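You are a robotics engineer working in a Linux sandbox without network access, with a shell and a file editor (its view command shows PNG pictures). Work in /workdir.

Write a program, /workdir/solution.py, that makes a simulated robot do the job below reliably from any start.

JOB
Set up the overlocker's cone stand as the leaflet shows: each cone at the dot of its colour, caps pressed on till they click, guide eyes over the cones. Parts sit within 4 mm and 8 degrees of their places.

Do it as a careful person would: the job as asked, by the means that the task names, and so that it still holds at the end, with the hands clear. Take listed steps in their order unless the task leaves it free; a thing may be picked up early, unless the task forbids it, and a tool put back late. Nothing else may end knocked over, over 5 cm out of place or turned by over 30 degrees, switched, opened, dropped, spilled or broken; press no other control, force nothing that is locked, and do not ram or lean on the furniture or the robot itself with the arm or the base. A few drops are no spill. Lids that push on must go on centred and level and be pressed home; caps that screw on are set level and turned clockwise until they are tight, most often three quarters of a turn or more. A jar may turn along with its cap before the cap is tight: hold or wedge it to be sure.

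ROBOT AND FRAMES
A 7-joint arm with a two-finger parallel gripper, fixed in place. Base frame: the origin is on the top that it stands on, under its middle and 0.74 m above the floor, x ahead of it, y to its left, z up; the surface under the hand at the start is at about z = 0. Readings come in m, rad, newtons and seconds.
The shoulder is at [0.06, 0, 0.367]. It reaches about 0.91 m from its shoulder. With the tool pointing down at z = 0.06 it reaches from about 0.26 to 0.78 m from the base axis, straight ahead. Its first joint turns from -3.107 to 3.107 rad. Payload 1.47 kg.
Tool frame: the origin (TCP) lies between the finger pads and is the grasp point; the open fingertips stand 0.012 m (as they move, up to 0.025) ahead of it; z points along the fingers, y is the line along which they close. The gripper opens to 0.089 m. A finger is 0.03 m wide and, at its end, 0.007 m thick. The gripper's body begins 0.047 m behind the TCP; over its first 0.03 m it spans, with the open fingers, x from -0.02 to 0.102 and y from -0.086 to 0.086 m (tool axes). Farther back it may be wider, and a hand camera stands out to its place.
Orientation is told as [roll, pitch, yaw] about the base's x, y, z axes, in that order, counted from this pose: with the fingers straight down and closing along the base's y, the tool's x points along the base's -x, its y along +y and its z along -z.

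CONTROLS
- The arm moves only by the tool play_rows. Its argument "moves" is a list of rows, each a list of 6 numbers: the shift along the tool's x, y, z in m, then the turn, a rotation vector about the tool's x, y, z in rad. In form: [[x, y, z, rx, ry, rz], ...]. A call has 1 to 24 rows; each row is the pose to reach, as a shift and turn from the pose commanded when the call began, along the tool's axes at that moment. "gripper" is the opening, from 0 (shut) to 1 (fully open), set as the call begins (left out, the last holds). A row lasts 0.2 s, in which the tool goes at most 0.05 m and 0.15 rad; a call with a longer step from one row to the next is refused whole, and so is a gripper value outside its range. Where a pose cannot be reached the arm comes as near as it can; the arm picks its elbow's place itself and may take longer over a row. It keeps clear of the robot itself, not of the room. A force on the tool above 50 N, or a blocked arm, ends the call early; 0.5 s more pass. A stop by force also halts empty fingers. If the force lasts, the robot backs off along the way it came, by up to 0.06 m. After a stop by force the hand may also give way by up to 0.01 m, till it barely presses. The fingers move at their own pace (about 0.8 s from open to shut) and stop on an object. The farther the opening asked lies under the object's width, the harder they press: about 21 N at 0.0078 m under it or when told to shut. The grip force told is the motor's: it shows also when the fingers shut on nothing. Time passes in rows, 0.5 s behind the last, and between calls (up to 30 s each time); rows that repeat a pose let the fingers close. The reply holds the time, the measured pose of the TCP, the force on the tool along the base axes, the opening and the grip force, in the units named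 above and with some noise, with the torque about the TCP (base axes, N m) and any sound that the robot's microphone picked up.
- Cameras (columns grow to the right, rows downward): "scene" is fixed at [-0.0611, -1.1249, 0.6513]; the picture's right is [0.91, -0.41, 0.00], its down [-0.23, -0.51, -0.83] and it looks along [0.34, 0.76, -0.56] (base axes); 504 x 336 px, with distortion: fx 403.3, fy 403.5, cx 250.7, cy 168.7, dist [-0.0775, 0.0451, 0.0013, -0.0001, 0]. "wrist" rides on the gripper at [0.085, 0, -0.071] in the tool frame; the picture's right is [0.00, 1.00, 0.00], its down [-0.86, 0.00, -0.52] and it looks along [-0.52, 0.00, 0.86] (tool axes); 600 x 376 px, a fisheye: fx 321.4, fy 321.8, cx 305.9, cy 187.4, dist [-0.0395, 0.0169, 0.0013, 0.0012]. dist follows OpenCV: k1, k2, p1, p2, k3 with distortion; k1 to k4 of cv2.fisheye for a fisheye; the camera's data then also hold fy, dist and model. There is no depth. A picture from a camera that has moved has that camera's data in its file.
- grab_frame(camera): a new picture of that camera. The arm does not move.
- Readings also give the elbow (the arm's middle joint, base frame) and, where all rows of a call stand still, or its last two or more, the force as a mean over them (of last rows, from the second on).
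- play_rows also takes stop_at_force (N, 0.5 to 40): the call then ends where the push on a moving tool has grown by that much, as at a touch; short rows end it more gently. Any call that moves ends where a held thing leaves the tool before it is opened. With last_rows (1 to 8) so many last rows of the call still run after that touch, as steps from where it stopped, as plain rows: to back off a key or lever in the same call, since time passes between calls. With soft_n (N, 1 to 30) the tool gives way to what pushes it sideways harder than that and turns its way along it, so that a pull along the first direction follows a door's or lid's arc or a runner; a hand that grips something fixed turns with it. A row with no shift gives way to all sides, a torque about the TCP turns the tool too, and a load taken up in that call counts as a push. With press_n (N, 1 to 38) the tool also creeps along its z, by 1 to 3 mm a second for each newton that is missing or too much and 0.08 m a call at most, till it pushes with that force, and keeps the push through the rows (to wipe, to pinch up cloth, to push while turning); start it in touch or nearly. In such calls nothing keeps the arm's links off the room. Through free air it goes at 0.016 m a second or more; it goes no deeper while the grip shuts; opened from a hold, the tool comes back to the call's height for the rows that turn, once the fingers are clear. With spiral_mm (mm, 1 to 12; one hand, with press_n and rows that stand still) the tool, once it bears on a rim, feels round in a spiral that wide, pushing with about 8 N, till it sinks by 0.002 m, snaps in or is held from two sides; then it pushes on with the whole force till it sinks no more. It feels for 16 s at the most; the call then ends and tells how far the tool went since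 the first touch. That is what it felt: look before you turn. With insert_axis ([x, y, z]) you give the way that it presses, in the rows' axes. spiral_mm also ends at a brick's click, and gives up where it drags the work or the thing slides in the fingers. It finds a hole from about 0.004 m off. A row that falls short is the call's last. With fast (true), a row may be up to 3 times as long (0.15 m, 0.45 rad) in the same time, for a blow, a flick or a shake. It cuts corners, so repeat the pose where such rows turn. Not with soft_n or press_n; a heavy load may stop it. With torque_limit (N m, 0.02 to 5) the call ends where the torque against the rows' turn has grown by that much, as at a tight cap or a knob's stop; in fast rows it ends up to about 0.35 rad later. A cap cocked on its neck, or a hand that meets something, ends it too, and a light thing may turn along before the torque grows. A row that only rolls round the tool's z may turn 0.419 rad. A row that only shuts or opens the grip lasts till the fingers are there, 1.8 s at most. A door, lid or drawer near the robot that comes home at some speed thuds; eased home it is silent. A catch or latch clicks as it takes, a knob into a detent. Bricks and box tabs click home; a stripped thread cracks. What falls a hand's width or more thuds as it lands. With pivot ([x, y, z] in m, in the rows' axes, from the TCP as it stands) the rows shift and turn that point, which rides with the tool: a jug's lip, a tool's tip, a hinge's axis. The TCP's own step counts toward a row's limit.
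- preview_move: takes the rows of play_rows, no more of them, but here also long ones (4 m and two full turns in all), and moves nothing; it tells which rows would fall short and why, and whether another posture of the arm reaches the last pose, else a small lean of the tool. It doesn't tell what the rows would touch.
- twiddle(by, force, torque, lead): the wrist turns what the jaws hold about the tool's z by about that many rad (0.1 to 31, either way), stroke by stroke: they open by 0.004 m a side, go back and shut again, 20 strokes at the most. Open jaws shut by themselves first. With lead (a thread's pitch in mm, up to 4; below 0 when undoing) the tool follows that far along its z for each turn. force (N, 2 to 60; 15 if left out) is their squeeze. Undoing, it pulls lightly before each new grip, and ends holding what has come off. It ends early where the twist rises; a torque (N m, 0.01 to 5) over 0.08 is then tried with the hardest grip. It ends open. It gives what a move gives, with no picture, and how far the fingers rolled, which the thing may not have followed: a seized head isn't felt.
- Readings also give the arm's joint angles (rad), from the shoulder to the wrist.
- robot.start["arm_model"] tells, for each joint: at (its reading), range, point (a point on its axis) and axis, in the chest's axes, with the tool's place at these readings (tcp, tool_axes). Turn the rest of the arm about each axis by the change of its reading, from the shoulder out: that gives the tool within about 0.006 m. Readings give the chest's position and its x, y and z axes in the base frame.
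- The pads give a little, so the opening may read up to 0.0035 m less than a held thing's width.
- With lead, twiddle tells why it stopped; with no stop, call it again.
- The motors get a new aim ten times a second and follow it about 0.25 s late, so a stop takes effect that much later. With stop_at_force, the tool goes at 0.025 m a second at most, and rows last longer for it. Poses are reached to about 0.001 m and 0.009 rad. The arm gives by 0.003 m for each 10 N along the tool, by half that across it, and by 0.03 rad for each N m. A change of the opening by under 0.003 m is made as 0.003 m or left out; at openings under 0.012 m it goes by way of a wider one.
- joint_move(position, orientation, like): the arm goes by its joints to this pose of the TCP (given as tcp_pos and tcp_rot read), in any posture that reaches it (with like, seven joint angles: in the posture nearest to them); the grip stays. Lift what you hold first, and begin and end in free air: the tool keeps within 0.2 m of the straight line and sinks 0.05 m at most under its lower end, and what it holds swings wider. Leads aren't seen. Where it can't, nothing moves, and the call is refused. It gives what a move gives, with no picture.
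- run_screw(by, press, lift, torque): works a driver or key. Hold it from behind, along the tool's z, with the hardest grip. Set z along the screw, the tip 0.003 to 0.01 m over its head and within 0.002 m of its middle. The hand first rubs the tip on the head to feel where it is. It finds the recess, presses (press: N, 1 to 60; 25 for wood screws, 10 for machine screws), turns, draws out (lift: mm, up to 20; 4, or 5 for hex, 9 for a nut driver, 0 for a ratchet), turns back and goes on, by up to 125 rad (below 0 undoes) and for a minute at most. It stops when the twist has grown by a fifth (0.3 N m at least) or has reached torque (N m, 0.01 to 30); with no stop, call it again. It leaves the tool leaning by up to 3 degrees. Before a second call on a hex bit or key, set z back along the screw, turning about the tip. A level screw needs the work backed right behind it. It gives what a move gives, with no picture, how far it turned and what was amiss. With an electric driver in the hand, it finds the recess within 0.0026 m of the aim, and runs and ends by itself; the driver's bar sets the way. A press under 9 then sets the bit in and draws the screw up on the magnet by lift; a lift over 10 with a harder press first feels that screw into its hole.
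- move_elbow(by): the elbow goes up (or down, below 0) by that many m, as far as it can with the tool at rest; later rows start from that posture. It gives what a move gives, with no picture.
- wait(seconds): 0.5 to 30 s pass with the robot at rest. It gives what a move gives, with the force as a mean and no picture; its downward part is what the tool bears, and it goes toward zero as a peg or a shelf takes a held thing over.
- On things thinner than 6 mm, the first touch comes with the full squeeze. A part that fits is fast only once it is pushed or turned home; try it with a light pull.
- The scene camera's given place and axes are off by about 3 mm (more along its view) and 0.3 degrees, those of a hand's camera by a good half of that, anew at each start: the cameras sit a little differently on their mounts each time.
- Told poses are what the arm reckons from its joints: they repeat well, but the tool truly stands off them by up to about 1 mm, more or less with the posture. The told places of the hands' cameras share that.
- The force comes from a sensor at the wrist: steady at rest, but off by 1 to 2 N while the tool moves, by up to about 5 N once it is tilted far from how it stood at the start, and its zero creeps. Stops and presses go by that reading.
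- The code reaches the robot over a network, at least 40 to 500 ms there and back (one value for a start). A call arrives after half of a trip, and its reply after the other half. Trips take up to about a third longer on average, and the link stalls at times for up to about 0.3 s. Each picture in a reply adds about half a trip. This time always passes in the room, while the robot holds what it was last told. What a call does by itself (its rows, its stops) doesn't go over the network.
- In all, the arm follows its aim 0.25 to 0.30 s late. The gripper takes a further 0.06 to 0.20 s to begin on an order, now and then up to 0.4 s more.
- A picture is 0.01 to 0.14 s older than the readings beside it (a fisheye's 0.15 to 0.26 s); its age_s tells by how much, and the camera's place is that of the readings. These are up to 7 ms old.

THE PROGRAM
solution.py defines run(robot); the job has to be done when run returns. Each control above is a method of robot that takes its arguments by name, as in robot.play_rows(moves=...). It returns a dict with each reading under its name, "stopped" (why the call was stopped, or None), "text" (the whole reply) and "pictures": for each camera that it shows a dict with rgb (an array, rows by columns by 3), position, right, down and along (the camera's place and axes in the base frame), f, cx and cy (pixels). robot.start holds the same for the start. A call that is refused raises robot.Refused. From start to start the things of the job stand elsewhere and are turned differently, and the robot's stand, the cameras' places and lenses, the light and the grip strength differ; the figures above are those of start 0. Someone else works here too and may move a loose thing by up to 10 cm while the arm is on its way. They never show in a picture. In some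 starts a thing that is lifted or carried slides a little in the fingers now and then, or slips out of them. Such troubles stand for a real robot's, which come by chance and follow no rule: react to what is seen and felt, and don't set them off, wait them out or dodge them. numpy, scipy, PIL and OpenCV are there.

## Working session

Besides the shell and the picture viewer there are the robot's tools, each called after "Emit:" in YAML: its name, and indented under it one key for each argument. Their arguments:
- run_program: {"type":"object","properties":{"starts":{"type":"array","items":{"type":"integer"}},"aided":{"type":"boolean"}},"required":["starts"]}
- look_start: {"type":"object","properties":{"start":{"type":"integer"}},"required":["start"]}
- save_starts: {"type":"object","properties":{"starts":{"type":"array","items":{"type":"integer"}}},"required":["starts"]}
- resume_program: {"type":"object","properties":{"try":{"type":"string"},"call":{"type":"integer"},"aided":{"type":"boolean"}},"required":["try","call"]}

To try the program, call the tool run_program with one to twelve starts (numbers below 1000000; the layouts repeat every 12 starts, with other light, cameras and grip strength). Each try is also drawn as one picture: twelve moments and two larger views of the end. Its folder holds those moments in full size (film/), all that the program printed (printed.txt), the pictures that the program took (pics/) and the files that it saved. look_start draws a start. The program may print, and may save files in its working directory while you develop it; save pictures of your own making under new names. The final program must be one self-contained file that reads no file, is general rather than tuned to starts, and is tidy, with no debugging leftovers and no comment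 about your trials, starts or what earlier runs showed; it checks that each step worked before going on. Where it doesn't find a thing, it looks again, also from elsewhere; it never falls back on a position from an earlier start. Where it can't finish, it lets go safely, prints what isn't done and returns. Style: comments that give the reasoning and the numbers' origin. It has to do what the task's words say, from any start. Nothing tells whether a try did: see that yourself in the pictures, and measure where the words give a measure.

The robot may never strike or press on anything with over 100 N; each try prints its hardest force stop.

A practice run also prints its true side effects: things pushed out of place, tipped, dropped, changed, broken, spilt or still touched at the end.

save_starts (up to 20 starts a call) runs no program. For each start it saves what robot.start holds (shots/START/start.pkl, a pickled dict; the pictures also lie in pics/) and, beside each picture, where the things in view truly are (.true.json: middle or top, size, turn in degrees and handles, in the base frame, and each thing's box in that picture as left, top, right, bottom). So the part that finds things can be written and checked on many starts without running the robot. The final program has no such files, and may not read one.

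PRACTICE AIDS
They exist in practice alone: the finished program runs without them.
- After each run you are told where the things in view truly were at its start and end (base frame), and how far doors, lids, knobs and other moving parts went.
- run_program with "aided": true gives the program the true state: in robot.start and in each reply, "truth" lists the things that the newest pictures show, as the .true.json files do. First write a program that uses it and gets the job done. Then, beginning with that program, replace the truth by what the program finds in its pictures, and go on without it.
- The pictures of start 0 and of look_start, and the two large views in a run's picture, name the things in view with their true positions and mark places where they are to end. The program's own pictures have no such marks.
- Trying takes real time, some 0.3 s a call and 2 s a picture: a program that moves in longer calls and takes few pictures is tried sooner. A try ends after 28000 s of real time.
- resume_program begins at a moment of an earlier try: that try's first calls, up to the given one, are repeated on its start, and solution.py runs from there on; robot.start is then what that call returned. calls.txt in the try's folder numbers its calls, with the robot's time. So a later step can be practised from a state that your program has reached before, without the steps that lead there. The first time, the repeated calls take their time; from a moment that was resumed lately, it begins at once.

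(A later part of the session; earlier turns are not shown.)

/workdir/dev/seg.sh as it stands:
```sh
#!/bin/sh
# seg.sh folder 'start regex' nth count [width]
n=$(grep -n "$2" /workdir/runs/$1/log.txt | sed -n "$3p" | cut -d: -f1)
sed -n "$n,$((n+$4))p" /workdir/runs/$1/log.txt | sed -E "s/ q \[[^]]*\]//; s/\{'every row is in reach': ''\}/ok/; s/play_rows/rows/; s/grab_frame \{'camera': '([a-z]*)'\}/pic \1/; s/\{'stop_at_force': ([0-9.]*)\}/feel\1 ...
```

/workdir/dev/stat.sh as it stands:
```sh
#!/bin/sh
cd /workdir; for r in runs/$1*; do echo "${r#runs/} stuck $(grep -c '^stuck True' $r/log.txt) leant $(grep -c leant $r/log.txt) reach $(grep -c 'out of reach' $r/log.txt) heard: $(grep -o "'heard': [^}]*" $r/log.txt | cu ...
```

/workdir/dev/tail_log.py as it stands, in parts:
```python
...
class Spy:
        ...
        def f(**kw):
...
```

Emit:
run_program:
  starts: [30,37,38,39,40,41,43,44,45,46,47,48]
  aided: true

```text
start 30: the program ran to its end; ended at 886 s after 455 calls; force stops 0; side effects: none; picture: runs/024_start30/film.png
truly, at the start (base frame, m): felt pad middle [0.364, -0.073, 0.004], turned -37.0 degrees; cone holder middle [0.253, -0.066, 0.019], turned -16.0 degrees; thread cone middle [0.734, -0.203, 0.038], turned -64.0 degrees; felt pad middle [0.647, -0.287, 0.004], turned -72.0 degrees; cone holder middle [0.565, -0.387, 0.019], turned -48.0 degrees; thread cone middle [0.824, -0.29, 0.038], turned -78.0 degrees; felt pad middle [0.386, 0.079, 0.004], turned -34.0 degrees; cone holder middle [0.28, 0.016, 0.019], turned -45.0 degrees; thread cone middle [0.486, 0.104, 0.038], turned -45.0 degrees; felt pad middle [0.734, -0.313, 0.004], turned -46.0 degrees; cone holder middle [0.679, -0.356, 0.019],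 turned -26.0 degrees; thread cone middle [0.435, 0.227, 0.038], turned -10.0 degrees; mast middle [0.716, -0.493, 0.106], turned -80.0 degrees; thread guide bar middle [0.462, -0.253, 0.009], turned -37.0 degrees; cone cap middle [0.16, -0.08, 0.01], turned -54.0 degrees; cone cap middle [0.205, 0.118, 0.01], turned -67.0 degrees
truly, at the end (base frame, m): felt pad middle [0.453, -0.03, 0.018], turned -36.0 degrees; thread cone middle [0.454, -0.031, 0.06], turned -49.0 degrees; felt pad middle [0.556, -0.132, 0.018], turned -78.0 degrees; thread cone middle [0.505, -0.081, 0.06], turned -18.0 degrees; felt pad middle [0.505, -0.081, 0.018], turned -49.0 degrees; thread cone middle [0.555, -0.132, 0.06], turned -74.0 degrees; felt pad middle [0.606, -0.183, 0.018], turned -47.0 degrees; thread cone middle [0.607, -0.183, 0.06], turned -55.0 degrees; mast middle [0.559, -0.077, 0.114], turned 45.0 degrees; thread guide bar middle [0.545, -0.091, 0.209], turned -45.0 degrees; cone cap middle [0.504, -0.081, 0.109], turned -38.0 degrees; cone cap middle [0.555, -0.132, 0.109], turned -126.0 degrees; cone cap middle [0.606, -0.183, 0.109], turned -74.0 degrees; cone cap middle [0.453, -0.03, 0.109], turned -81.0 degrees; stand base middle [0.533, -0.103, 0.058], turned -45.0 degrees; leaflet middle [0.785, 0.03, 0.133], turned -54.0 degrees
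The cone stand is set up.

start 37: the program ran to its end; ended at 768 s after 429 calls; force stops 0; side effects: none; picture: runs/024_start37/film.png
truly, at the start (base frame, m): felt pad middle [0.545, 0.243, 0.004], turned -151.0 degrees; cone holder middle [0.517, 0.313, 0.019], turned -115.0 degrees; thread cone middle [0.398, -0.208, 0.038], turned -151.0 degrees; felt pad middle [0.31, -0.089, 0.004], turned -133.0 degrees; cone holder middle [0.255, -0.038, 0.019], turned -168.0 degrees; thread cone middle [0.303, -0.255, 0.038], turned -145.0 degrees; felt pad middle [0.681, 0.271, 0.004], turned -160.0 degrees; cone holder middle [0.631, 0.326, 0.019], turned -164.0 degrees; thread cone middle [0.667, 0.146, 0.038], turned -120.0 degrees; felt pad middle [0.341, -0.162, 0.004], turned -134.0 degrees; cone holder middle [0.206, -0.105, 0.019], turned -166.0 degrees; thread cone middle [0.736, 0.194, 0.038], turned -150.0 degrees; mast middle [0.181, -0.222, 0.106], turned -140.0 degrees; thread guide bar middle [0.337, 0.134, 0.009], turned -143.0 degrees; cone cap middle [0.603, 0.451, 0.01], turned -136.0 degrees; cone cap middle [0.675, 0.381, 0.01], turned -126.0 degrees
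truly, at the end (base frame, m): felt pad middle [0.536, 0.113, 0.018], turned -165.0 degrees; thread cone middle [0.536, 0.111, 0.06], turned -106.0 degrees; thread cone middle [0.484, 0.061, 0.06], turned -85.0 degrees; felt pad middle [0.383, -0.04, 0.018], turned -165.0 degrees; thread cone middle [0.434, 0.01, 0.06], turned -140.0 degrees; thread cone middle [0.383, -0.041, 0.06], turned -165.0 degrees; mast middle [0.488, 0.006, 0.114], turned -45.0 degrees; thread guide bar middle [0.475, 0.021, 0.209], turned -136.0 degrees; cone cap middle [0.383, -0.04, 0.109], turned -98.0 degrees; cone cap middle [0.434, 0.011, 0.109], turned -126.0 degrees; cone cap middle [0.535, 0.113, 0.109], turned -178.0 degrees; cone cap middle [0.484, 0.062, 0.109], turned 166.0 degrees; leaflet middle [0.693, -0.117, 0.133], turned -141.0 degrees; stand base middle [0.463, 0.033, 0.058], turned -135.0 degrees
The cone stand is set up.

start 38: the program ran to its end; ended at 946 s after 490 calls; force stops 0; side effects: none; picture: runs/024_start38/film.png
truly, at the start (base frame, m): felt pad middle [0.385, 0.02, 0.004], turned -45.0 degrees; cone holder middle [0.284, -0.051, 0.019], turned -25.0 degrees; thread cone middle [0.749, -0.214, 0.038], turned -37.0 degrees; felt pad middle [0.542, -0.269, 0.004], turned -82.0 degrees; cone holder middle [0.651, -0.323, 0.019], turned -51.0 degrees; thread cone middle [0.807, -0.293, 0.038], turned -22.0 degrees; felt pad middle [0.327, 0.117, 0.004], turned -70.0 degrees; cone holder middle [0.215, -0.027, 0.019], turned -63.0 degrees; thread cone middle [0.441, 0.082, 0.038], turned -51.0 degrees; felt pad middle [0.704, -0.286, 0.004], turned -57.0 degrees; cone holder middle [0.629, -0.391, 0.019], turned -80.0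 degrees; thread cone middle [0.417, 0.213, 0.038], turned -57.0 degrees; mast middle [0.692, -0.502, 0.106], turned -55.0 degrees; thread guide bar middle [0.381, -0.181, 0.009], turned -19.0 degrees; cone cap middle [0.188, 0.079, 0.01], turned -37.0 degrees; cone cap middle [0.21, 0.2, 0.01], turned -34.0 degrees
truly, at the end (base frame, m): thread cone middle [0.453, -0.031, 0.06], turned -21.0 degrees; thread cone middle [0.505, -0.082, 0.06], turned -71.0 degrees; felt pad middle [0.606, -0.183, 0.018], turned -114.0 degrees; thread cone middle [0.554, -0.133, 0.06], turned -82.0 degrees; thread cone middle [0.607, -0.183, 0.06], turned -117.0 degrees; mast middle [0.559, -0.077, 0.114], turned -45.0 degrees; thread guide bar middle [0.545, -0.091, 0.209], turned -45.0 degrees; cone cap middle [0.504, -0.081, 0.109], turned -47.0 degrees; cone cap middle [0.606, -0.183, 0.109], turned -79.0 degrees; cone cap middle [0.453, -0.03, 0.109], turned -53.0 degrees; cone cap middle [0.555, -0.132, 0.109], turned -91.0 degrees; stand base middle [0.533, -0.103, 0.058], turned -45.0 degrees; leaflet middle [0.683, 0.102, 0.133], turned -43.0 degrees
holder on pin 1: the fingers did not shut on the part
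cap on pin 2: the part slipped out
The cone stand is set up.

start 39: the program ran to its end; ended at 741 s after 471 calls; force stops 0; side effects: none; picture: runs/024_start39/film.png
truly, at the start (base frame, m): felt pad middle [0.314, -0.14, 0.004], turned -93.0 degrees; cone holder middle [0.071, -0.204, 0.019], turned -127.0 degrees; thread cone middle [0.365, -0.569, 0.038], turned -118.0 degrees; felt pad middle [0.268, -0.579, 0.004], turned -84.0 degrees; cone holder middle [0.142, -0.591, 0.019], turned -112.0 degrees; thread cone middle [0.431, -0.672, 0.038], turned -89.0 degrees; felt pad middle [0.266, -0.034, 0.004], turned -107.0 degrees; cone holder middle [0.159, -0.057, 0.019], turned -79.0 degrees; thread cone middle [0.418, -0.237, 0.038], turned -80.0 degrees; felt pad middle [0.343, -0.648, 0.004], turned -90.0 degrees; cone holder middle [0.067, -0.519, 0.019], turned -57.0 degrees; thread cone middle [0.42, -0.143, 0.038], turned -94.0 degrees; mast middle [0.288, -0.757, 0.106], turned -84.0 degrees; thread guide bar middle [0.201, -0.409, 0.009], turned -89.0 degrees; cone cap middle [0.179, 0.082, 0.01], turned -76.0 degrees; cone cap middle [0.151, 0.0, 0.01], turned -105.0 degrees
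truly, at the end (base frame, m): felt pad middle [0.299, -0.242, 0.018], turned -112.0 degrees; thread cone middle [0.299, -0.243, 0.06], turned -103.0 degrees; felt pad middle [0.299, -0.314, 0.018], turned -84.0 degrees; thread cone middle [0.299, -0.315, 0.06], turned -90.0 degrees; felt pad middle [0.299, -0.458, 0.018], turned -127.0 degrees; thread cone middle [0.299, -0.387, 0.06], turned -110.0 degrees; felt pad middle [0.299, -0.386, 0.018], turned -100.0 degrees; thread cone middle [0.299, -0.459, 0.06], turned -139.0 degrees; mast middle [0.341, -0.35, 0.114], turned -90.0 degrees; thread guide bar middle [0.32, -0.35, 0.209], turned -90.0 degrees; cone cap middle [0.299, -0.458, 0.109], turned -166.0 degrees; cone cap middle [0.299, -0.314, 0.109], turned -164.0 degrees; cone cap middle [0.299, -0.386, 0.109], turned 156.0 degrees; cone cap middle [0.299, -0.242, 0.109], turned -106.0 degrees; stand base middle [0.304, -0.35, 0.058], turned -90.0 degrees; leaflet middle [0.578, -0.388, 0.133], turned -93.0 degrees
cone on pin 2: the fingers did not shut on the part
The cone stand is set up.

start 40: the program ran to its end; ended at 783 s after 482 calls; force stops 0; side effects: none; picture: runs/024_start40/film.png
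truly, at the start (base frame, m): felt pad middle [0.282, -0.131, 0.004], turned -91.0 degrees; cone holder middle [0.182, -0.158, 0.019], turned -54.0 degrees; thread cone middle [0.412, -0.531, 0.038], turned -93.0 degrees; felt pad middle [0.323, -0.554, 0.004], turned -102.0 degrees; cone holder middle [0.157, -0.525, 0.019], turned -72.0 degrees; thread cone middle [0.494, -0.628, 0.038], turned -80.0 degrees; felt pad middle [0.274, -0.039, 0.004], turned -119.0 degrees; cone holder middle [0.163, -0.035, 0.019], turned -98.0 degrees; thread cone middle [0.398, -0.153, 0.038], turned -87.0 degrees; felt pad middle [0.275, -0.692, 0.004], turned -68.0 degrees; cone holder middle [0.162, -0.59, 0.019], turned -73.0 degrees; thread cone middle [0.43, -0.05, 0.038], turned -68.0 degrees; mast middle [0.112, -0.742, 0.106], turned -94.0 degrees; thread guide bar middle [0.184, -0.356, 0.009], turned -95.0 degrees; cone cap middle [0.183, 0.077, 0.01], turned -81.0 degrees; cone cap middle [0.362, -0.07, 0.01], turned -106.0 degrees
truly, at the end (base frame, m): felt pad middle [0.299, -0.242, 0.018], turned -104.0 degrees; thread cone middle [0.299, -0.243, 0.06], turned -78.0 degrees; thread cone middle [0.299, -0.314, 0.06], turned -94.0 degrees; thread cone middle [0.299, -0.386, 0.06], turned -117.0 degrees; thread cone middle [0.3, -0.458, 0.06], turned -114.0 degrees; mast middle [0.341, -0.35, 0.114], turned -90.0 degrees; thread guide bar middle [0.321, -0.35, 0.209], turned -90.0 degrees; cone cap middle [0.299, -0.458, 0.109], turned -6.0 degrees; cone cap middle [0.299, -0.242, 0.109], turned -136.0 degrees; cone cap middle [0.299, -0.386, 0.109], turned -152.0 degrees; cone cap middle [0.299, -0.314, 0.109], turned -157.0 degrees; stand base middle [0.304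, -0.35, 0.058], turned -90.0 degrees; leaflet middle [0.576, -0.331, 0.133], turned -85.0 degrees
cap on pin 4: the part slipped out
The cone stand is set up.

start 41: the program ran to its end; ended at 793 s after 429 calls; force stops 0; side effects: none; picture: runs/024_start41/film.png
truly, at the start (base frame, m): felt pad middle [0.59, 0.292, 0.004], turned -145.0 degrees; cone holder middle [0.515, 0.345, 0.019], turned -121.0 degrees; thread cone middle [0.341, -0.093, 0.038], turned -136.0 degrees; felt pad middle [0.25, 0.035, 0.004], turned -142.0 degrees; cone holder middle [0.224, 0.166, 0.019], turned -123.0 degrees; thread cone middle [0.295, -0.158, 0.038], turned -165.0 degrees; felt pad middle [0.638, 0.391, 0.004], turned -134.0 degrees; cone holder middle [0.492, 0.46, 0.019], turned -159.0 degrees; thread cone middle [0.695, 0.17, 0.038], turned -106.0 degrees; felt pad middle [0.232, -0.048, 0.004], turned -130.0 degrees; cone holder middle [0.157, -0.064, 0.019], turned -126.0 degrees; thread cone middle [0.749, 0.257, 0.038], turned -118.0 degrees; mast middle [0.224, -0.211, 0.106], turned -149.0 degrees; thread guide bar middle [0.374, 0.258, 0.009], turned -132.0 degrees; cone cap middle [0.583, 0.467, 0.01], turned -153.0 degrees; cone cap middle [0.74, 0.464, 0.01], turned -122.0 degrees
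truly, at the end (base frame, m): thread cone middle [0.536, 0.183, 0.06], turned -107.0 degrees; thread cone middle [0.484, 0.132, 0.06], turned -120.0 degrees; felt pad middle [0.383, 0.03, 0.018], turned -166.0 degrees; thread cone middle [0.434, 0.081, 0.06], turned -107.0 degrees; thread cone middle [0.383, 0.03, 0.06], turned -41.0 degrees; mast middle [0.489, 0.077, 0.114], turned -45.0 degrees; thread guide bar middle [0.474, 0.091, 0.209], turned -134.0 degrees; cone cap middle [0.434, 0.081, 0.109], turned 180.0 degrees; cone cap middle [0.383, 0.03, 0.109], turned -77.0 degrees; cone cap middle [0.484, 0.132, 0.109], turned -115.0 degrees; cone cap middle [0.535, 0.183, 0.109], turned -132.0 degrees; stand base middle [0.463, 0.103, 0.058], turned -135.0 degrees; leaflet middle [0.617, -0.133, 0.133], turned -142.0 degrees
The cone stand is set up.

start 43: the program ran to its end; ended at 892 s after 458 calls; force stops 0; side effects: none; picture: runs/024_start43/film.png
truly, at the start (base frame, m): felt pad middle [0.321, -0.033, 0.004], turned -26.0 degrees; cone holder middle [0.249, -0.064, 0.019], turned -75.0 degrees; thread cone middle [0.73, -0.192, 0.038], turned -63.0 degrees; felt pad middle [0.656, -0.26, 0.004], turned -50.0 degrees; cone holder middle [0.544, -0.331, 0.019], turned -16.0 degrees; thread cone middle [0.819, -0.287, 0.038], turned -68.0 degrees; felt pad middle [0.328, 0.082, 0.004], turned -25.0 degrees; cone holder middle [0.25, 0.047, 0.019], turned -66.0 degrees; thread cone middle [0.423, 0.11, 0.038], turned -51.0 degrees; felt pad middle [0.767, -0.362, 0.004], turned -18.0 degrees; cone holder middle [0.628, -0.349, 0.019], turned -73.0 degrees; thread cone middle [0.408, 0.202, 0.038], turned -45.0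 degrees; mast middle [0.728, -0.454, 0.106], turned -81.0 degrees; thread guide bar middle [0.442, -0.192, 0.009], turned -50.0 degrees; cone cap middle [0.208, -0.008, 0.01], turned -47.0 degrees; cone cap middle [0.356, 0.162, 0.01], turned -55.0 degrees
truly, at the end (base frame, m): felt pad middle [0.454, -0.031, 0.018], turned -27.0 degrees; thread cone middle [0.453, -0.029, 0.06], turned -48.0 degrees; felt pad middle [0.556, -0.132, 0.018], turned -17.0 degrees; thread cone middle [0.505, -0.081, 0.06], turned -114.0 degrees; felt pad middle [0.504, -0.081, 0.018], turned -100.0 degrees; thread cone middle [0.556, -0.132, 0.06], turned -81.0 degrees; felt pad middle [0.607, -0.183, 0.018], turned -12.0 degrees; thread cone middle [0.607, -0.183, 0.06], turned -91.0 degrees; mast middle [0.559, -0.077, 0.114], turned -45.0 degrees; thread guide bar middle [0.545, -0.091, 0.209], turned -45.0 degrees; cone cap middle [0.504, -0.081, 0.109], turned -61.0 degrees; cone cap middle [0.453, -0.03, 0.109], turned -84.0 degrees; cone cap middle [0.606, -0.183, 0.109], turned -122.0 degrees; cone cap middle [0.555, -0.132, 0.109], turned -115.0 degrees; stand base middle [0.533, -0.103, 0.058], turned -45.0 degrees; leaflet middle [0.748, 0.03, 0.133], turned -50.0 degrees
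pad on pin 2: the fingers did not shut on the part
The cone stand is set up.

start 44: the program ran to its end; ended at 908 s after 449 calls; force stops 0; side effects: none; picture: runs/024_start44/film.png
truly, at the start (base frame, m): felt pad middle [0.323, 0.004, 0.004], turned -66.0 degrees; cone holder middle [0.344, -0.079, 0.019], turned -19.0 degrees; thread cone middle [0.737, -0.191, 0.038], turned -33.0 degrees; felt pad middle [0.689, -0.271, 0.004], turned -57.0 degrees; cone holder middle [0.627, -0.353, 0.019], turned -49.0 degrees; thread cone middle [0.784, -0.261, 0.038], turned -39.0 degrees; felt pad middle [0.338, 0.129, 0.004], turned -62.0 degrees; cone holder middle [0.229, 0.021, 0.019], turned -11.0 degrees; thread cone middle [0.426, 0.089, 0.038], turned -36.0 degrees; felt pad middle [0.707, -0.373, 0.004], turned -40.0 degrees; cone holder middle [0.552, -0.42, 0.019], turned -41.0 degrees; thread cone middle [0.457, 0.184, 0.038], turned -26.0 degrees; mast middle [0.765, -0.464, 0.106], turned -34.0 degrees; thread guide bar middle [0.46, -0.252, 0.009], turned -69.0 degrees; cone cap middle [0.206, -0.065, 0.01], turned -35.0 degrees; cone cap middle [0.207, 0.098, 0.01], turned -28.0 degrees
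truly, at the end (base frame, m): thread cone middle [0.454, -0.03, 0.06], turned -17.0 degrees; thread cone middle [0.504, -0.081, 0.06], turned -39.0 degrees; felt pad middle [0.606, -0.183, 0.018], turned -120.0 degrees; thread cone middle [0.555, -0.132, 0.06], turned -66.0 degrees; thread cone middle [0.607, -0.183, 0.06], turned -71.0 degrees; mast middle [0.56, -0.077, 0.114], turned -45.0 degrees; thread guide bar middle [0.545, -0.091, 0.209], turned -45.0 degrees; cone cap middle [0.453, -0.03, 0.109], turned -6.0 degrees; cone cap middle [0.555, -0.132, 0.109], turned -73.0 degrees; cone cap middle [0.504, -0.081, 0.109], turned -72.0 degrees; cone cap middle [0.606, -0.183, 0.109], turned -93.0 degrees; stand base middle [0.533, -0.103, 0.058], turned -45.0 degrees; leaflet middle [0.733, 0.072, 0.133], turned -55.0 degrees
pad on pin 2: the hand did not get down to the part
The cone stand is set up.

start 45: the program ran to its end; ended at 530 s after 275 calls; force stops 0; side effects: none; picture: runs/024_start45/film.png
truly, at the start (base frame, m): felt pad middle [0.658, -0.138, 0.004], turned 173.0 degrees; cone holder middle [0.573, -0.004, 0.019], turned -174.0 degrees; thread cone middle [0.243, -0.386, 0.038], turned -174.0 degrees; felt pad middle [0.231, -0.186, 0.004], turned -152.0 degrees; cone holder middle [0.222, -0.088, 0.019], turned -172.0 degrees; thread cone middle [0.166, -0.276, 0.038], turned 178.0 degrees; felt pad middle [0.756, -0.162, 0.004], turned -165.0 degrees; cone holder middle [0.643, -0.066, 0.019], turned -149.0 degrees; thread cone middle [0.679, -0.274, 0.038], turned 176.0 degrees; felt pad middle [0.14, -0.185, 0.004], turned 161.0 degrees; cone holder middle [0.151, -0.072, 0.019], turned 172.0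 degrees; thread cone middle [0.788, -0.259, 0.038], turned 176.0 degrees; thread guide bar middle [0.393, -0.041, 0.009], turned -168.0 degrees; cone cap middle [0.733, -0.061, 0.01], turned -141.0 degrees; cone cap middle [0.825, -0.03, 0.01], turned 166.0 degrees; cone cap middle [0.85, -0.195, 0.01], turned -154.0 degrees
truly, at the end (base frame, m): felt pad middle [0.658, -0.138, 0.004], turned 173.0 degrees; cone holder middle [0.573, -0.004, 0.019], turned -174.0 degrees; thread cone middle [0.243, -0.386, 0.038], turned -174.0 degrees; felt pad middle [0.231, -0.186, 0.004], turned -152.0 degrees; cone holder middle [0.222, -0.088, 0.019], turned -172.0 degrees; thread cone middle [0.166, -0.276, 0.038], turned 178.0 degrees; felt pad middle [0.756, -0.162, 0.004], turned -165.0 degrees; cone holder middle [0.643, -0.066, 0.019], turned -149.0 degrees; thread cone middle [0.679, -0.274, 0.038], turned 176.0 degrees; felt pad middle [0.14, -0.185, 0.004], turned 161.0 degrees; cone holder middle [0.151, -0.072, 0.019], turned 172.0 degrees; thread cone middle [0.788, -0.259, 0.038], turned 176.0 degrees; thread guide bar middle [0.393, -0.041, 0.009], turned -168.0 degrees; cone cap middle [0.733, -0.061, 0.01], turned -141.0 degrees; cone cap middle [0.825, -0.03, 0.01], turned 166.0 degrees; cone cap middle [0.85, -0.195, 0.01], turned -154.0 degrees
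survey: the stand is not to be seen
survey: the stand is not to be seen
survey: the stand is not to be seen
survey: the stand is not to be seen
survey: the stand is not to be seen
survey: the stand is not to be seen
survey: the stand is not to be seen
Giving up: survey failed 7 times
Not done: pad on pin 1, pad on pin 2, pad on pin 3, pad on pin 4, holder on pin 1, holder on pin 2, holder on pin 3, holder on pin 4, cone on pin 1, cone on pin 2, cone on pin 3, cone on pin 4, cap on pin 1, cap on pin 2, cap on pin 3, cap on pin 4, mast, bar

start 46: the program ran to its end; ended at 790 s after 426 calls; force stops 0; side effects: none; picture: runs/024_start46/film.png
truly, at the start (base frame, m): felt pad middle [0.554, 0.369, 0.004], turned -136.0 degrees; cone holder middle [0.489, 0.44, 0.019], turned -161.0 degrees; thread cone middle [0.384, -0.039, 0.038], turned -114.0 degrees; felt pad middle [0.297, 0.051, 0.004], turned -133.0 degrees; cone holder middle [0.247, 0.118, 0.019], turned -112.0 degrees; thread cone middle [0.311, -0.093, 0.038], turned -159.0 degrees; felt pad middle [0.648, 0.382, 0.004], turned -118.0 degrees; cone holder middle [0.606, 0.436, 0.019], turned -163.0 degrees; thread cone middle [0.672, 0.27, 0.038], turned -123.0 degrees; felt pad middle [0.243, -0.046, 0.004], turned -140.0 degrees; cone holder middle [0.16, -0.001, 0.019], turned -137.0 degrees; thread cone middle [0.73, 0.335, 0.038], turned -139.0 degrees; mast middle [0.232, -0.145, 0.106], turned -132.0 degrees; thread guide bar middle [0.347, 0.259, 0.009], turned -117.0 degrees; cone cap middle [0.51, 0.547, 0.01], turned -107.0 degrees; cone cap middle [0.619, 0.567, 0.01], turned -114.0 degrees
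truly, at the end (base frame, m): felt pad middle [0.535, 0.254, 0.018], turned -136.0 degrees; thread cone middle [0.535, 0.253, 0.06], turned -99.0 degrees; felt pad middle [0.485, 0.203, 0.018], turned -95.0 degrees; thread cone middle [0.485, 0.202, 0.06], turned -115.0 degrees; felt pad middle [0.383, 0.101, 0.018], turned -117.0 degrees; thread cone middle [0.434, 0.151, 0.06], turned -138.0 degrees; felt pad middle [0.433, 0.152, 0.018], turned 144.0 degrees; thread cone middle [0.382, 0.101, 0.06], turned -79.0 degrees; mast middle [0.488, 0.148, 0.114], turned -45.0 degrees; thread guide bar middle [0.474, 0.162, 0.209], turned -135.0 degrees; cone cap middle [0.484, 0.203, 0.109], turned -121.0 degrees; cone cap middle [0.383, 0.101, 0.109], turned -69.0 degrees; cone cap middle [0.535, 0.254, 0.109], turned -163.0 degrees; cone cap middle [0.434, 0.152, 0.109], turned -101.0 degrees; leaflet middle [0.668, 0.053, 0.133], turned -137.0 degrees; stand base middle [0.463, 0.174, 0.058], turned -135.0 degrees
The cone stand is set up.

start 47: the program ran to its end; ended at 799 s after 470 calls; force stops 0; side effects: none; picture: runs/024_start47/film.png
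truly, at the start (base frame, m): felt pad middle [0.355, -0.129, 0.004], turned -63.0 degrees; cone holder middle [0.21, -0.123, 0.019], turned -80.0 degrees; thread cone middle [0.439, -0.451, 0.038], turned -57.0 degrees; felt pad middle [0.194, -0.553, 0.004], turned -104.0 degrees; cone holder middle [0.121, -0.57, 0.019], turned -118.0 degrees; thread cone middle [0.426, -0.583, 0.038], turned -95.0 degrees; felt pad middle [0.353, -0.011, 0.004], turned -99.0 degrees; cone holder middle [0.134, -0.169, 0.019], turned -83.0 degrees; thread cone middle [0.474, -0.131, 0.038], turned -56.0 degrees; felt pad middle [0.284, -0.619, 0.004], turned -59.0 degrees; cone holder middle [0.161, -0.64, 0.019], turned -87.0 degrees; thread cone middle [0.477, -0.041, 0.038], turned -112.0 degrees; mast middle [0.215, -0.736, 0.106], turned -88.0 degrees; thread guide bar middle [0.151, -0.344, 0.009], turned -64.0 degrees; cone cap middle [0.217, -0.032, 0.01], turned -125.0 degrees; cone cap middle [0.16, 0.001, 0.01], turned -114.0 degrees
truly, at the end (base frame, m): felt pad middle [0.299, -0.242, 0.018], turned -66.0 degrees; thread cone middle [0.298, -0.242, 0.06], turned -57.0 degrees; thread cone middle [0.299, -0.314, 0.06], turned -95.0 degrees; felt pad middle [0.299, -0.458, 0.018], turned 179.0 degrees; thread cone middle [0.3, -0.387, 0.06], turned -86.0 degrees; thread cone middle [0.3, -0.459, 0.06], turned -172.0 degrees; mast middle [0.341, -0.35, 0.114], turned -90.0 degrees; thread guide bar middle [0.321, -0.35, 0.209], turned -90.0 degrees; cone cap middle [0.299, -0.242, 0.109], turned -155.0 degrees; cone cap middle [0.299, -0.386, 0.109], turned -174.0 degrees; cone cap middle [0.299, -0.458, 0.109], turned 145.0 degrees; cone cap middle [0.299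, -0.314, 0.109], turned -120.0 degrees; stand base middle [0.304, -0.35, 0.058], turned -90.0 degrees; leaflet middle [0.602, -0.427, 0.133], turned -94.0 degrees; mast rest middle [0.215, -0.736, 0.015], turned -88.0 degrees
cone on pin 3: the fingers did not shut on the part
The cone stand is set up.

start 48: the program ran to its end; ended at 676 s after 418 calls; force stops 0; side effects: none; picture: runs/024_start48/film.png
truly, at the start (base frame, m): felt pad middle [0.31, -0.124, 0.004], turned -84.0 degrees; cone holder middle [0.196, -0.13, 0.019], turned -74.0 degrees; thread cone middle [0.434, -0.571, 0.038], turned -67.0 degrees; felt pad middle [0.256, -0.56, 0.004], turned -80.0 degrees; cone holder middle [0.189, -0.51, 0.019], turned -78.0 degrees; thread cone middle [0.423, -0.684, 0.038], turned -102.0 degrees; felt pad middle [0.253, -0.017, 0.004], turned -67.0 degrees; cone holder middle [0.121, -0.15, 0.019], turned -77.0 degrees; thread cone middle [0.444, -0.154, 0.038], turned -120.0 degrees; felt pad middle [0.296, -0.681, 0.004], turned -91.0 degrees; cone holder middle [0.12, -0.607, 0.019], turned -57.0 degrees; thread cone middle [0.457, -0.027, 0.038], turned -72.0 degrees; mast middle [0.172, -0.709, 0.106], turned -91.0 degrees; thread guide bar middle [0.126, -0.343, 0.009], turned -113.0 degrees; cone cap middle [0.177, -0.034, 0.01], turned -94.0 degrees; cone cap middle [0.17, 0.045, 0.01], turned -64.0 degrees
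truly, at the end (base frame, m): felt pad middle [0.299, -0.242, 0.018], turned -113.0 degrees; thread cone middle [0.299, -0.243, 0.06], turned -53.0 degrees; thread cone middle [0.299, -0.315, 0.06], turned -117.0 degrees; felt pad middle [0.299, -0.458, 0.018], turned -115.0 degrees; thread cone middle [0.299, -0.387, 0.06], turned -164.0 degrees; thread cone middle [0.299, -0.459, 0.06], turned -133.0 degrees; mast middle [0.341, -0.35, 0.114], turned -90.0 degrees; thread guide bar middle [0.321, -0.35, 0.209], turned -90.0 degrees; cone cap middle [0.299, -0.314, 0.109], turned -139.0 degrees; cone cap middle [0.299, -0.458, 0.109], turned -139.0 degrees; cone cap middle [0.299, -0.386, 0.109], turned -137.0 degrees; cone cap middle [0.299, -0.242, 0.109], turned -108.0 degrees; stand base middle [0.304, -0.35, 0.058], turned -90.0 degrees; leaflet middle [0.609, -0.418, 0.133], turned -88.0 degrees; mast rest middle [0.172, -0.708, 0.015], turned -91.0 degrees
The cone stand is set up.
```

```bash
cd /workdir; dev/stat.sh 024 | cut -c1-150 | sed -E "s/'stopped in row[^n]*.*noroute/ noroute/"; grep -E "^(find stand|sight stand|!!|no route)" runs/024_start45/log.txt | head -14 | cut -c1-120; dev/seg.sh 024_start45 '^  1 ' 1 24 170; cd dev && python3 - <<'EOF'
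import cv2,glob,numpy as np
fs=sorted(glob.glob('/workdir/runs/024_start45/pics/*.png'))[:4]
ims=[cv2.resize(cv2.imread(f),(600,376)) for f in fs]
cv2.imwrite('/workdir/dev/o.png',np.vstack([np.hstack(ims[i:i+2]) for i in (0,2)])); print([f[-15:] for f in fs])
EOF
```

```text
024_start30 stuck 0 leant 0 reach 2 heard:  4 'snap'  noroute 0 spirals 3 pecks 16 drags 0
024_start37 stuck 0 leant 0 reach 2 heard:  4 'snap'  noroute 3 spirals 2 pecks 0 drags 0
024_start38 stuck 0 leant 0 reach 0 heard:  4 'snap'  1 'thud'  1 'thud', 'stopped in row 9': 'the held thing left the tool; the commanded pose norout
024_start39 stuck 0 leant 0 reach 0 heard:  4 'snap'  1 'thud'  noroute 0 spirals 1 pecks 3 drags 0
024_start40 stuck 0 leant 0 reach 0 heard:  4 'snap'  1 'thud', 'stopped in row 9': 'the held thing left the tool; the commanded pose is now th norout
024_start41 stuck 0 leant 0 reach 0 heard:  4 'snap'  noroute 3 spirals 3 pecks 0 drags 0
024_start43 stuck 0 leant 0 reach 1 heard:  4 'snap'  noroute 6 spirals 5 pecks 0 drags 0
024_start44 stuck 0 leant 0 reach 0 heard:  4 'snap'  noroute 0 spirals 2 pecks 0 drags 0
024_start45 stuck 0 leant 0 reach 0 heard:  noroute 1725 spirals 0 pecks 0 drags 0
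024_start46 stuck 0 leant 0 reach 1 heard:  4 'snap'  noroute 3 spirals 1 pecks 0 drags 0
024_start47 stuck 0 leant 0 reach 0 heard:  4 'snap'  1 'thud'  noroute 0 spirals 3 pecks 8 drags 0
024_start48 stuck 0 leant 0 reach 0 heard:  4 'snap'  noroute 0 spirals 2 pecks 0 drags 0
no route True [-0.032   0.45    0.36   -3.1115 -0.      0.    ]
no route True [-0.032   0.45    0.36   -3.1115 -0.      0.    ]
no route True [-0.032   0.45    0.45   -3.1115 -0.      0.    ]
find stand 0.9320987654320988 1.0
no route True [-0.032   0.45    0.36   -3.1115 -0.      0.    ]
no route True [-0.032   0.45    0.36   -3.1115 -0.      0.    ]
no route True [-0.032   0.45    0.45   -3.1115 -0.      0.    ]
no route False [-0.3516  0.4903  0.3226 -1.7076 -0.3792  0.    ]
no route True [-0.032   0.45    0.36   -3.1115 -0.      0.    ]
no route True [-0.032   0.45    0.36   -3.1115 -0.      0.    ]
no route True [-0.032   0.45    0.45   -3.1115 -0.      0.    ]
no route False [-0.3832  0.4538  0.3202 -0.8761 -0.4259  0.    ]
no route True [-0.032   0.45    0.36   -3.1115 -0.      0.    ]
no route True [-0.032   0.45    0.36   -3.1115 -0.      0.    ]
 1 pic scene 
 2 pic wrist 
find stand 0.9320987654320988 1.0
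no route True [-0.032 0.45 0.36 -3.1115 -0. 0. ]
no route True [-0.032 0.45 0.36 -3.1115 -0. 0. ]
no route True [-0.032 0.45 0.45 -3.1115 -0. 0. ]
 3 preview_move {'would fall short': 'row 7,8,9,10,11,12,13,14 (row 7: joint 7 at its end (1 is at the shoulder); short by 0.015 m and 0.105 rad; another posture of the a
no route False [-0.3516 0.4903 0.3226 -1.7076 -0.3792 0. ]
no route True [-0.032 0.45 0.36 -3.1115 -0. 0. ]
no route True [-0.032 0.45 0.36 -3.1115 -0. 0. ]
no route True [-0.032 0.45 0.45 -3.1115 -0. 0. ]
 4 preview_move {'would fall short': 'row 8,9,10,11,12,13,14,15,16,17,18,19,20,21 (row 8: joint 7 at its end (1 is at the shoulder); short by 0.006 m and 0.07 rad; anothe
no route False [-0.3832 0.4538 0.3202 -0.8761 -0.4259 0. ]
no route True [-0.032 0.45 0.36 -3.1115 -0. 0. ]
no route True [-0.032 0.45 0.36 -3.1115 -0. 0. ]
no route True [-0.032 0.45 0.45 -3.1115 -0. 0. ]
 5 preview_move {'would fall short': "row 7,8,9,10,11,12,13,14,15,16,17,18,19,20,21,22,23,24 (row 7: the arm would meet the robot's body; short by 0.005 m and 0.07 rad; a
no route False [-0.4592 0.439 0.3197 0. -0.4375 -0. ]
no route True [-0.032 0.45 0.36 -3.1115 -0. 0. ]
no route True [-0.032 0.45 0.36 -3.1115 -0. 0. ]
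no route True [-0.032 0.45 0.45 -3.1115 -0. 0. ]
 6 preview_move {'would fall short': 'row 6,7,8,9,10,11,12,13,14 (row 6: joint 7 at its end (1 is at the shoulder); short by 0.022 m and 0.105 rad; another posture of the
no route False [-0.3709 0.5898 0.3222 -1.6883 -0.3858 0. ]
no route True [-0.032 0.45 0.36 -3.1115 -0. 0. ]
no route True [-0.032 0.45 0.36 -3.1115 -0. 0. ]
['s/000_scene.png', 's/000_wrist.png', 's/001_scene.png', 's/002_wrist.png']
```

View /workdir/dev/o.png

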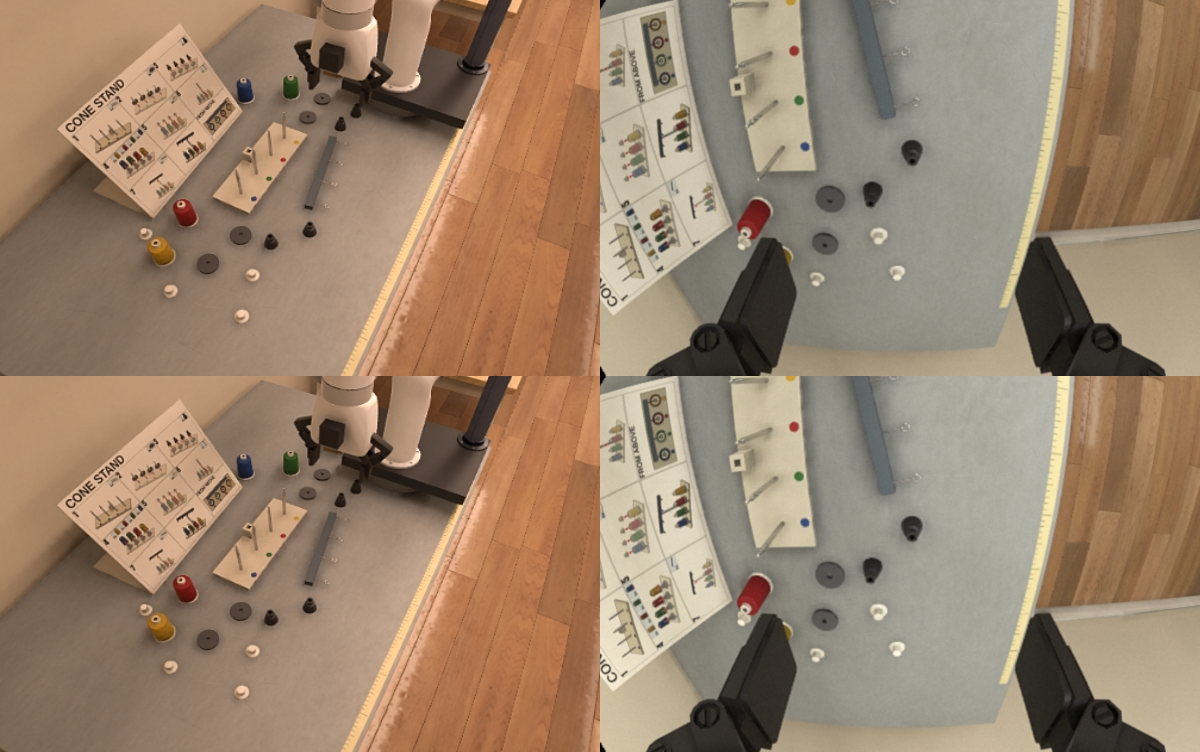

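```bash
cd /workdir && ls && wc -l src/*.py && cat src/40_kinematics.py
```

```text
dev
pics
runs
shots
solution.py
src
start0
    10 src/00_head.py
   204 src/10_geometry.py
    78 src/20_shapes.py
   195 src/30_camera.py
    89 src/35_spotting.py
   136 src/40_kinematics.py
    97 src/50_arm.py
   356 src/60_bench.py
   236 src/70_planning.py
   521 src/80_job.py
  1922 total
# ---------------------------------------------------------------- the arm's kinematics

class Chain:
    """The arm as the start's arm_model tells it; all methods take stacks of postures or poses."""

    def __init__(self, start):
        model = start["arm_model"]
        chest = pose(start["chest position"], np.array(start["chest axes"], float).T)
        self.zero, self.limits = np.array(model["at"], float), np.array(model["range"], float)
        self.points, self.axes = apply(chest, model["point"]), unit(np.array(model["axis"], float) @ chest[:3, :3].T)
        self.tool = chest @ pose(model["tcp"], Rotation.from_matrix(np.array(model["tool_axes"]).T).as_matrix())

    def forward(self, joints):
        """Tool poses, and each joint's point and axis."""
        moved = np.tile(np.eye(4), (len(joints), 1, 1))
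        points, axes = [], []
        for point, axis, angle in zip(self.points, self.axes, (joints - self.zero).T):
            points.append(moved[:, :3, :3] @ point + moved[:, :3, 3])
            axes.append(moved[:, :3, :3] @ axis)
            cross = np.cross(np.eye(3), axis)
            step = np.tile(np.eye(4), (len(joints), 1, 1))
            step[:, :3, :3] += np.sin(angle)[:, None, None] * cross + (1 - np.cos(angle))[:, None, None] * cross @ cross
            step[:, :3, 3] = point - step[:, :3, :3] @ point
            moved = moved @ step
        return moved @ self.tool, np.stack(points, 1), np.stack(axes, 1)

    def solve(self, tools, joints, rounds=30, upright=0.3):
        """Damped least squares from these postures. The spare freedom draws joint 3 to zero, which keeps
        the elbow above the line from shoulder to wrist. Gives the postures and whether each got there."""
        joints = np.array(joints, float)
        for count in range(rounds + 1):
            now, points, axes = self.forward(joints)
            # A radian counts as 0.25 m, the length of the hand.
            miss = np.c_[tools[:, :3, 3] - now[:, :3, 3],
                         0.25 * rotvec(tools[:, :3, :3] @ now[:, :3, :3].transpose(0, 2, 1))]
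            if count == rounds:
                return joints, np.linalg.norm(miss, axis=1) < 0.001
            slope = np.concatenate([np.cross(axes, now[:, None, :3, 3] - points), 0.25 * axes], 2)
            back = slope @ np.linalg.inv(slope.transpose(0, 2, 1) @ slope + 2e-5 * np.eye(6))
            spare = np.zeros_like(joints)
            spare[:, 2] = -upright * joints[:, 2] * (count < rounds - 3)
            step = spare + (back @ (miss - (spare[:, None] @ slope)[:, 0])[..., None])[..., 0]
            step /= np.maximum(1, np.abs(step).max(1, keepdims=True) / 0.4)
            joints = np.clip(joints + step, *self.limits.T)

    def plain(self, tools):
        """The elbow-up postures for these tool poses, from a first guess that bends the arm as two links."""
        x, y, z = (tools[:, :3, 3] - HAND_LENGTH * tools[:, :3, 2] - AXIS).T
        # Shoulder at 0.367; links of 0.298 and 0.351, bent against their joints' zeros by 0.177 and 0.4 rad;
        # the last joint's axis passes 0.076 outside the wrist.
        out, rise = np.hypot(x, y) - 0.076, z - 0.367
        span = np.clip(np.hypot(out, rise), 0.15, 0.64)
        shoulder = np.arctan2(out, rise) - np.arccos((0.298 ** 2 + span ** 2 - 0.351 ** 2) / (2 * 0.298 * span)) - 0.177
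        elbow = np.arccos((span ** 2 - 0.298 ** 2 - 0.351 ** 2) / (2 * 0.298 * 0.351)) + 0.4
        forearm = Rotation.from_euler("ZY", np.c_[np.arctan2(y, x), shoulder + elbow]).as_matrix()
        left = forearm.transpose(0, 2, 1) @ tools[:, :3, :3] @ self.forward(np.zeros((1, 7)))[0][0, :3, :3].T
        # Of the wrist's two ways to turn what is left, the one with joint 5 nearer to zero.
        roll = wrap(np.arctan2(left[:, 1, 2], left[:, 0, 2]) + 1e-9)
        roll = np.where(np.abs(roll) < 1.9, roll, wrap(roll, np.pi))
        left = Rotation.from_euler("Z", -roll[:, None]).as_matrix() @ left
        guess = np.c_[np.arctan2(y, x), shoulder, 0 * z, elbow, roll, np.arctan2(left[:, 0, 2], left[:, 2, 2]),
                      np.arctan2(left[:, 1, 0], left[:, 1, 1])]
        return self.solve(tools, np.clip(guess, *self.limits.T))

    def slack(self, joints):
        """Distance from the nearest joint limit in rad; the elbow is straight at 0.4, which counts as one."""
        return np.minimum(np.minimum(joints - self.limits[:, 0], self.limits[:, 1] - joints).min(1), joints[:, 3] - 0.45)

    def links(self, joints):
        """Middles of balls of 0.055 m that enclose the elbow, the forearm and the wrist. The forearm runs along
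        joint 5's axis, then bends aside to hold joint 6 from one end."""
        _, points, axes = self.forward(joints)
        places = np.array([(0.34, 0), (0.28, 0), (0.22, 0), (0.17, 0.01), (0.11, 0.04), (0.055, 0.05), (0, 0.05), (0, 0)])
        return np.concatenate([points[:, 3:4], points[:, 4:5] - places @ axes[:, 4:6],
                               points[:, 6:] - 0.08 * axes[:, 6:]], 1)


HAND_LENGTH = 0.247
DOWN = np.diag([-1.0, 1.0, -1.0])


def hand_turn(side, tilt=0.0, roll=0.0):
    """Tool axes with the camera towards the heading `side`; a tilt above 0 leans the hand that way too."""
    return turn(z=side + np.pi) @ DOWN @ turn(y=-tilt) @ turn(x=roll)


def polar(tool):
    """Azimuth and radius about the arm's first axis, height, the camera's side from outward, tilt and roll."""
    out = tool[:3, 3] - AXIS
    yaw, pitch, roll = Rotation.from_matrix(DOWN @ tool[:3, :3]).as_euler("ZYX")
    return np.array([heading(out), np.hypot(out[0], out[1]), out[2], wrap(np.pi - yaw - heading(out)), -pitch, roll])


def from_polar(azimuth, radius, z, side, tilt=0.0, roll=0.0):
    return pose(AXIS + [radius * np.cos(azimuth), radius * np.sin(azimuth), z], hand_turn(azimuth + side, tilt, roll))


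def straight(a, b, step=0.04):
    """Poses from a (left out) to b, at steps that a row may take."""
    length, angle = gap(a, b)
    count = max(1, int(np.ceil(max(length / step, angle / (3 * step)))))
    spin = rotvec(a[:3, :3].T @ b[:3, :3])
    return [pose(a[:3, 3] + share * (b[:3, 3] - a[:3, 3]), a[:3, :3] @ turn(*share * spin))
            for share in np.arange(1, count + 1) / count]


def curved(corners, step=0.04):
    """Poses along legs that are straight in polar terms. They pass round the arm's column, and the camera
    never swings through the inward side, where the last joint has its stop."""
    poses = []
    for a, b in zip(corners, corners[1:]):
        d = b - a
        length = np.linalg.norm([d[0] * max(a[1], b[1]), d[1], d[2]])
        angle = np.linalg.norm([d[0] + d[3], d[4], d[5]])
        count = int(np.ceil(max(length / step, angle / (3 * step)) - 1e-6))
        poses += [from_polar(*(a + d * (i + 1) / count)) for i in range(count)]
    return poses


def clearance(points, obstacles, enough=0.05):
    """For each stack of points (n, m, 3) its least distance to the (shape, pose) obstacles, up to `enough`."""
    least = np.full(points.shape[:2], enough)
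    for shape, where in obstacles:
        corners = apply(where, shape.skin)
        near = np.all((points > corners.min(0) - enough) & (points < corners.max(0) + enough), -1)
        if near.any():
            least[near] = np.minimum(least[near], shape.distance(apply(inverse(where), points[near])))
    return least.min(1)


def carried(tools, points):
    """The points of the tool frame at each of the tool poses."""
    tools = np.asarray(tools)
    return points @ tools[:, :3, :3].transpose(0, 2, 1) + tools[:, None, :3, 3]
```

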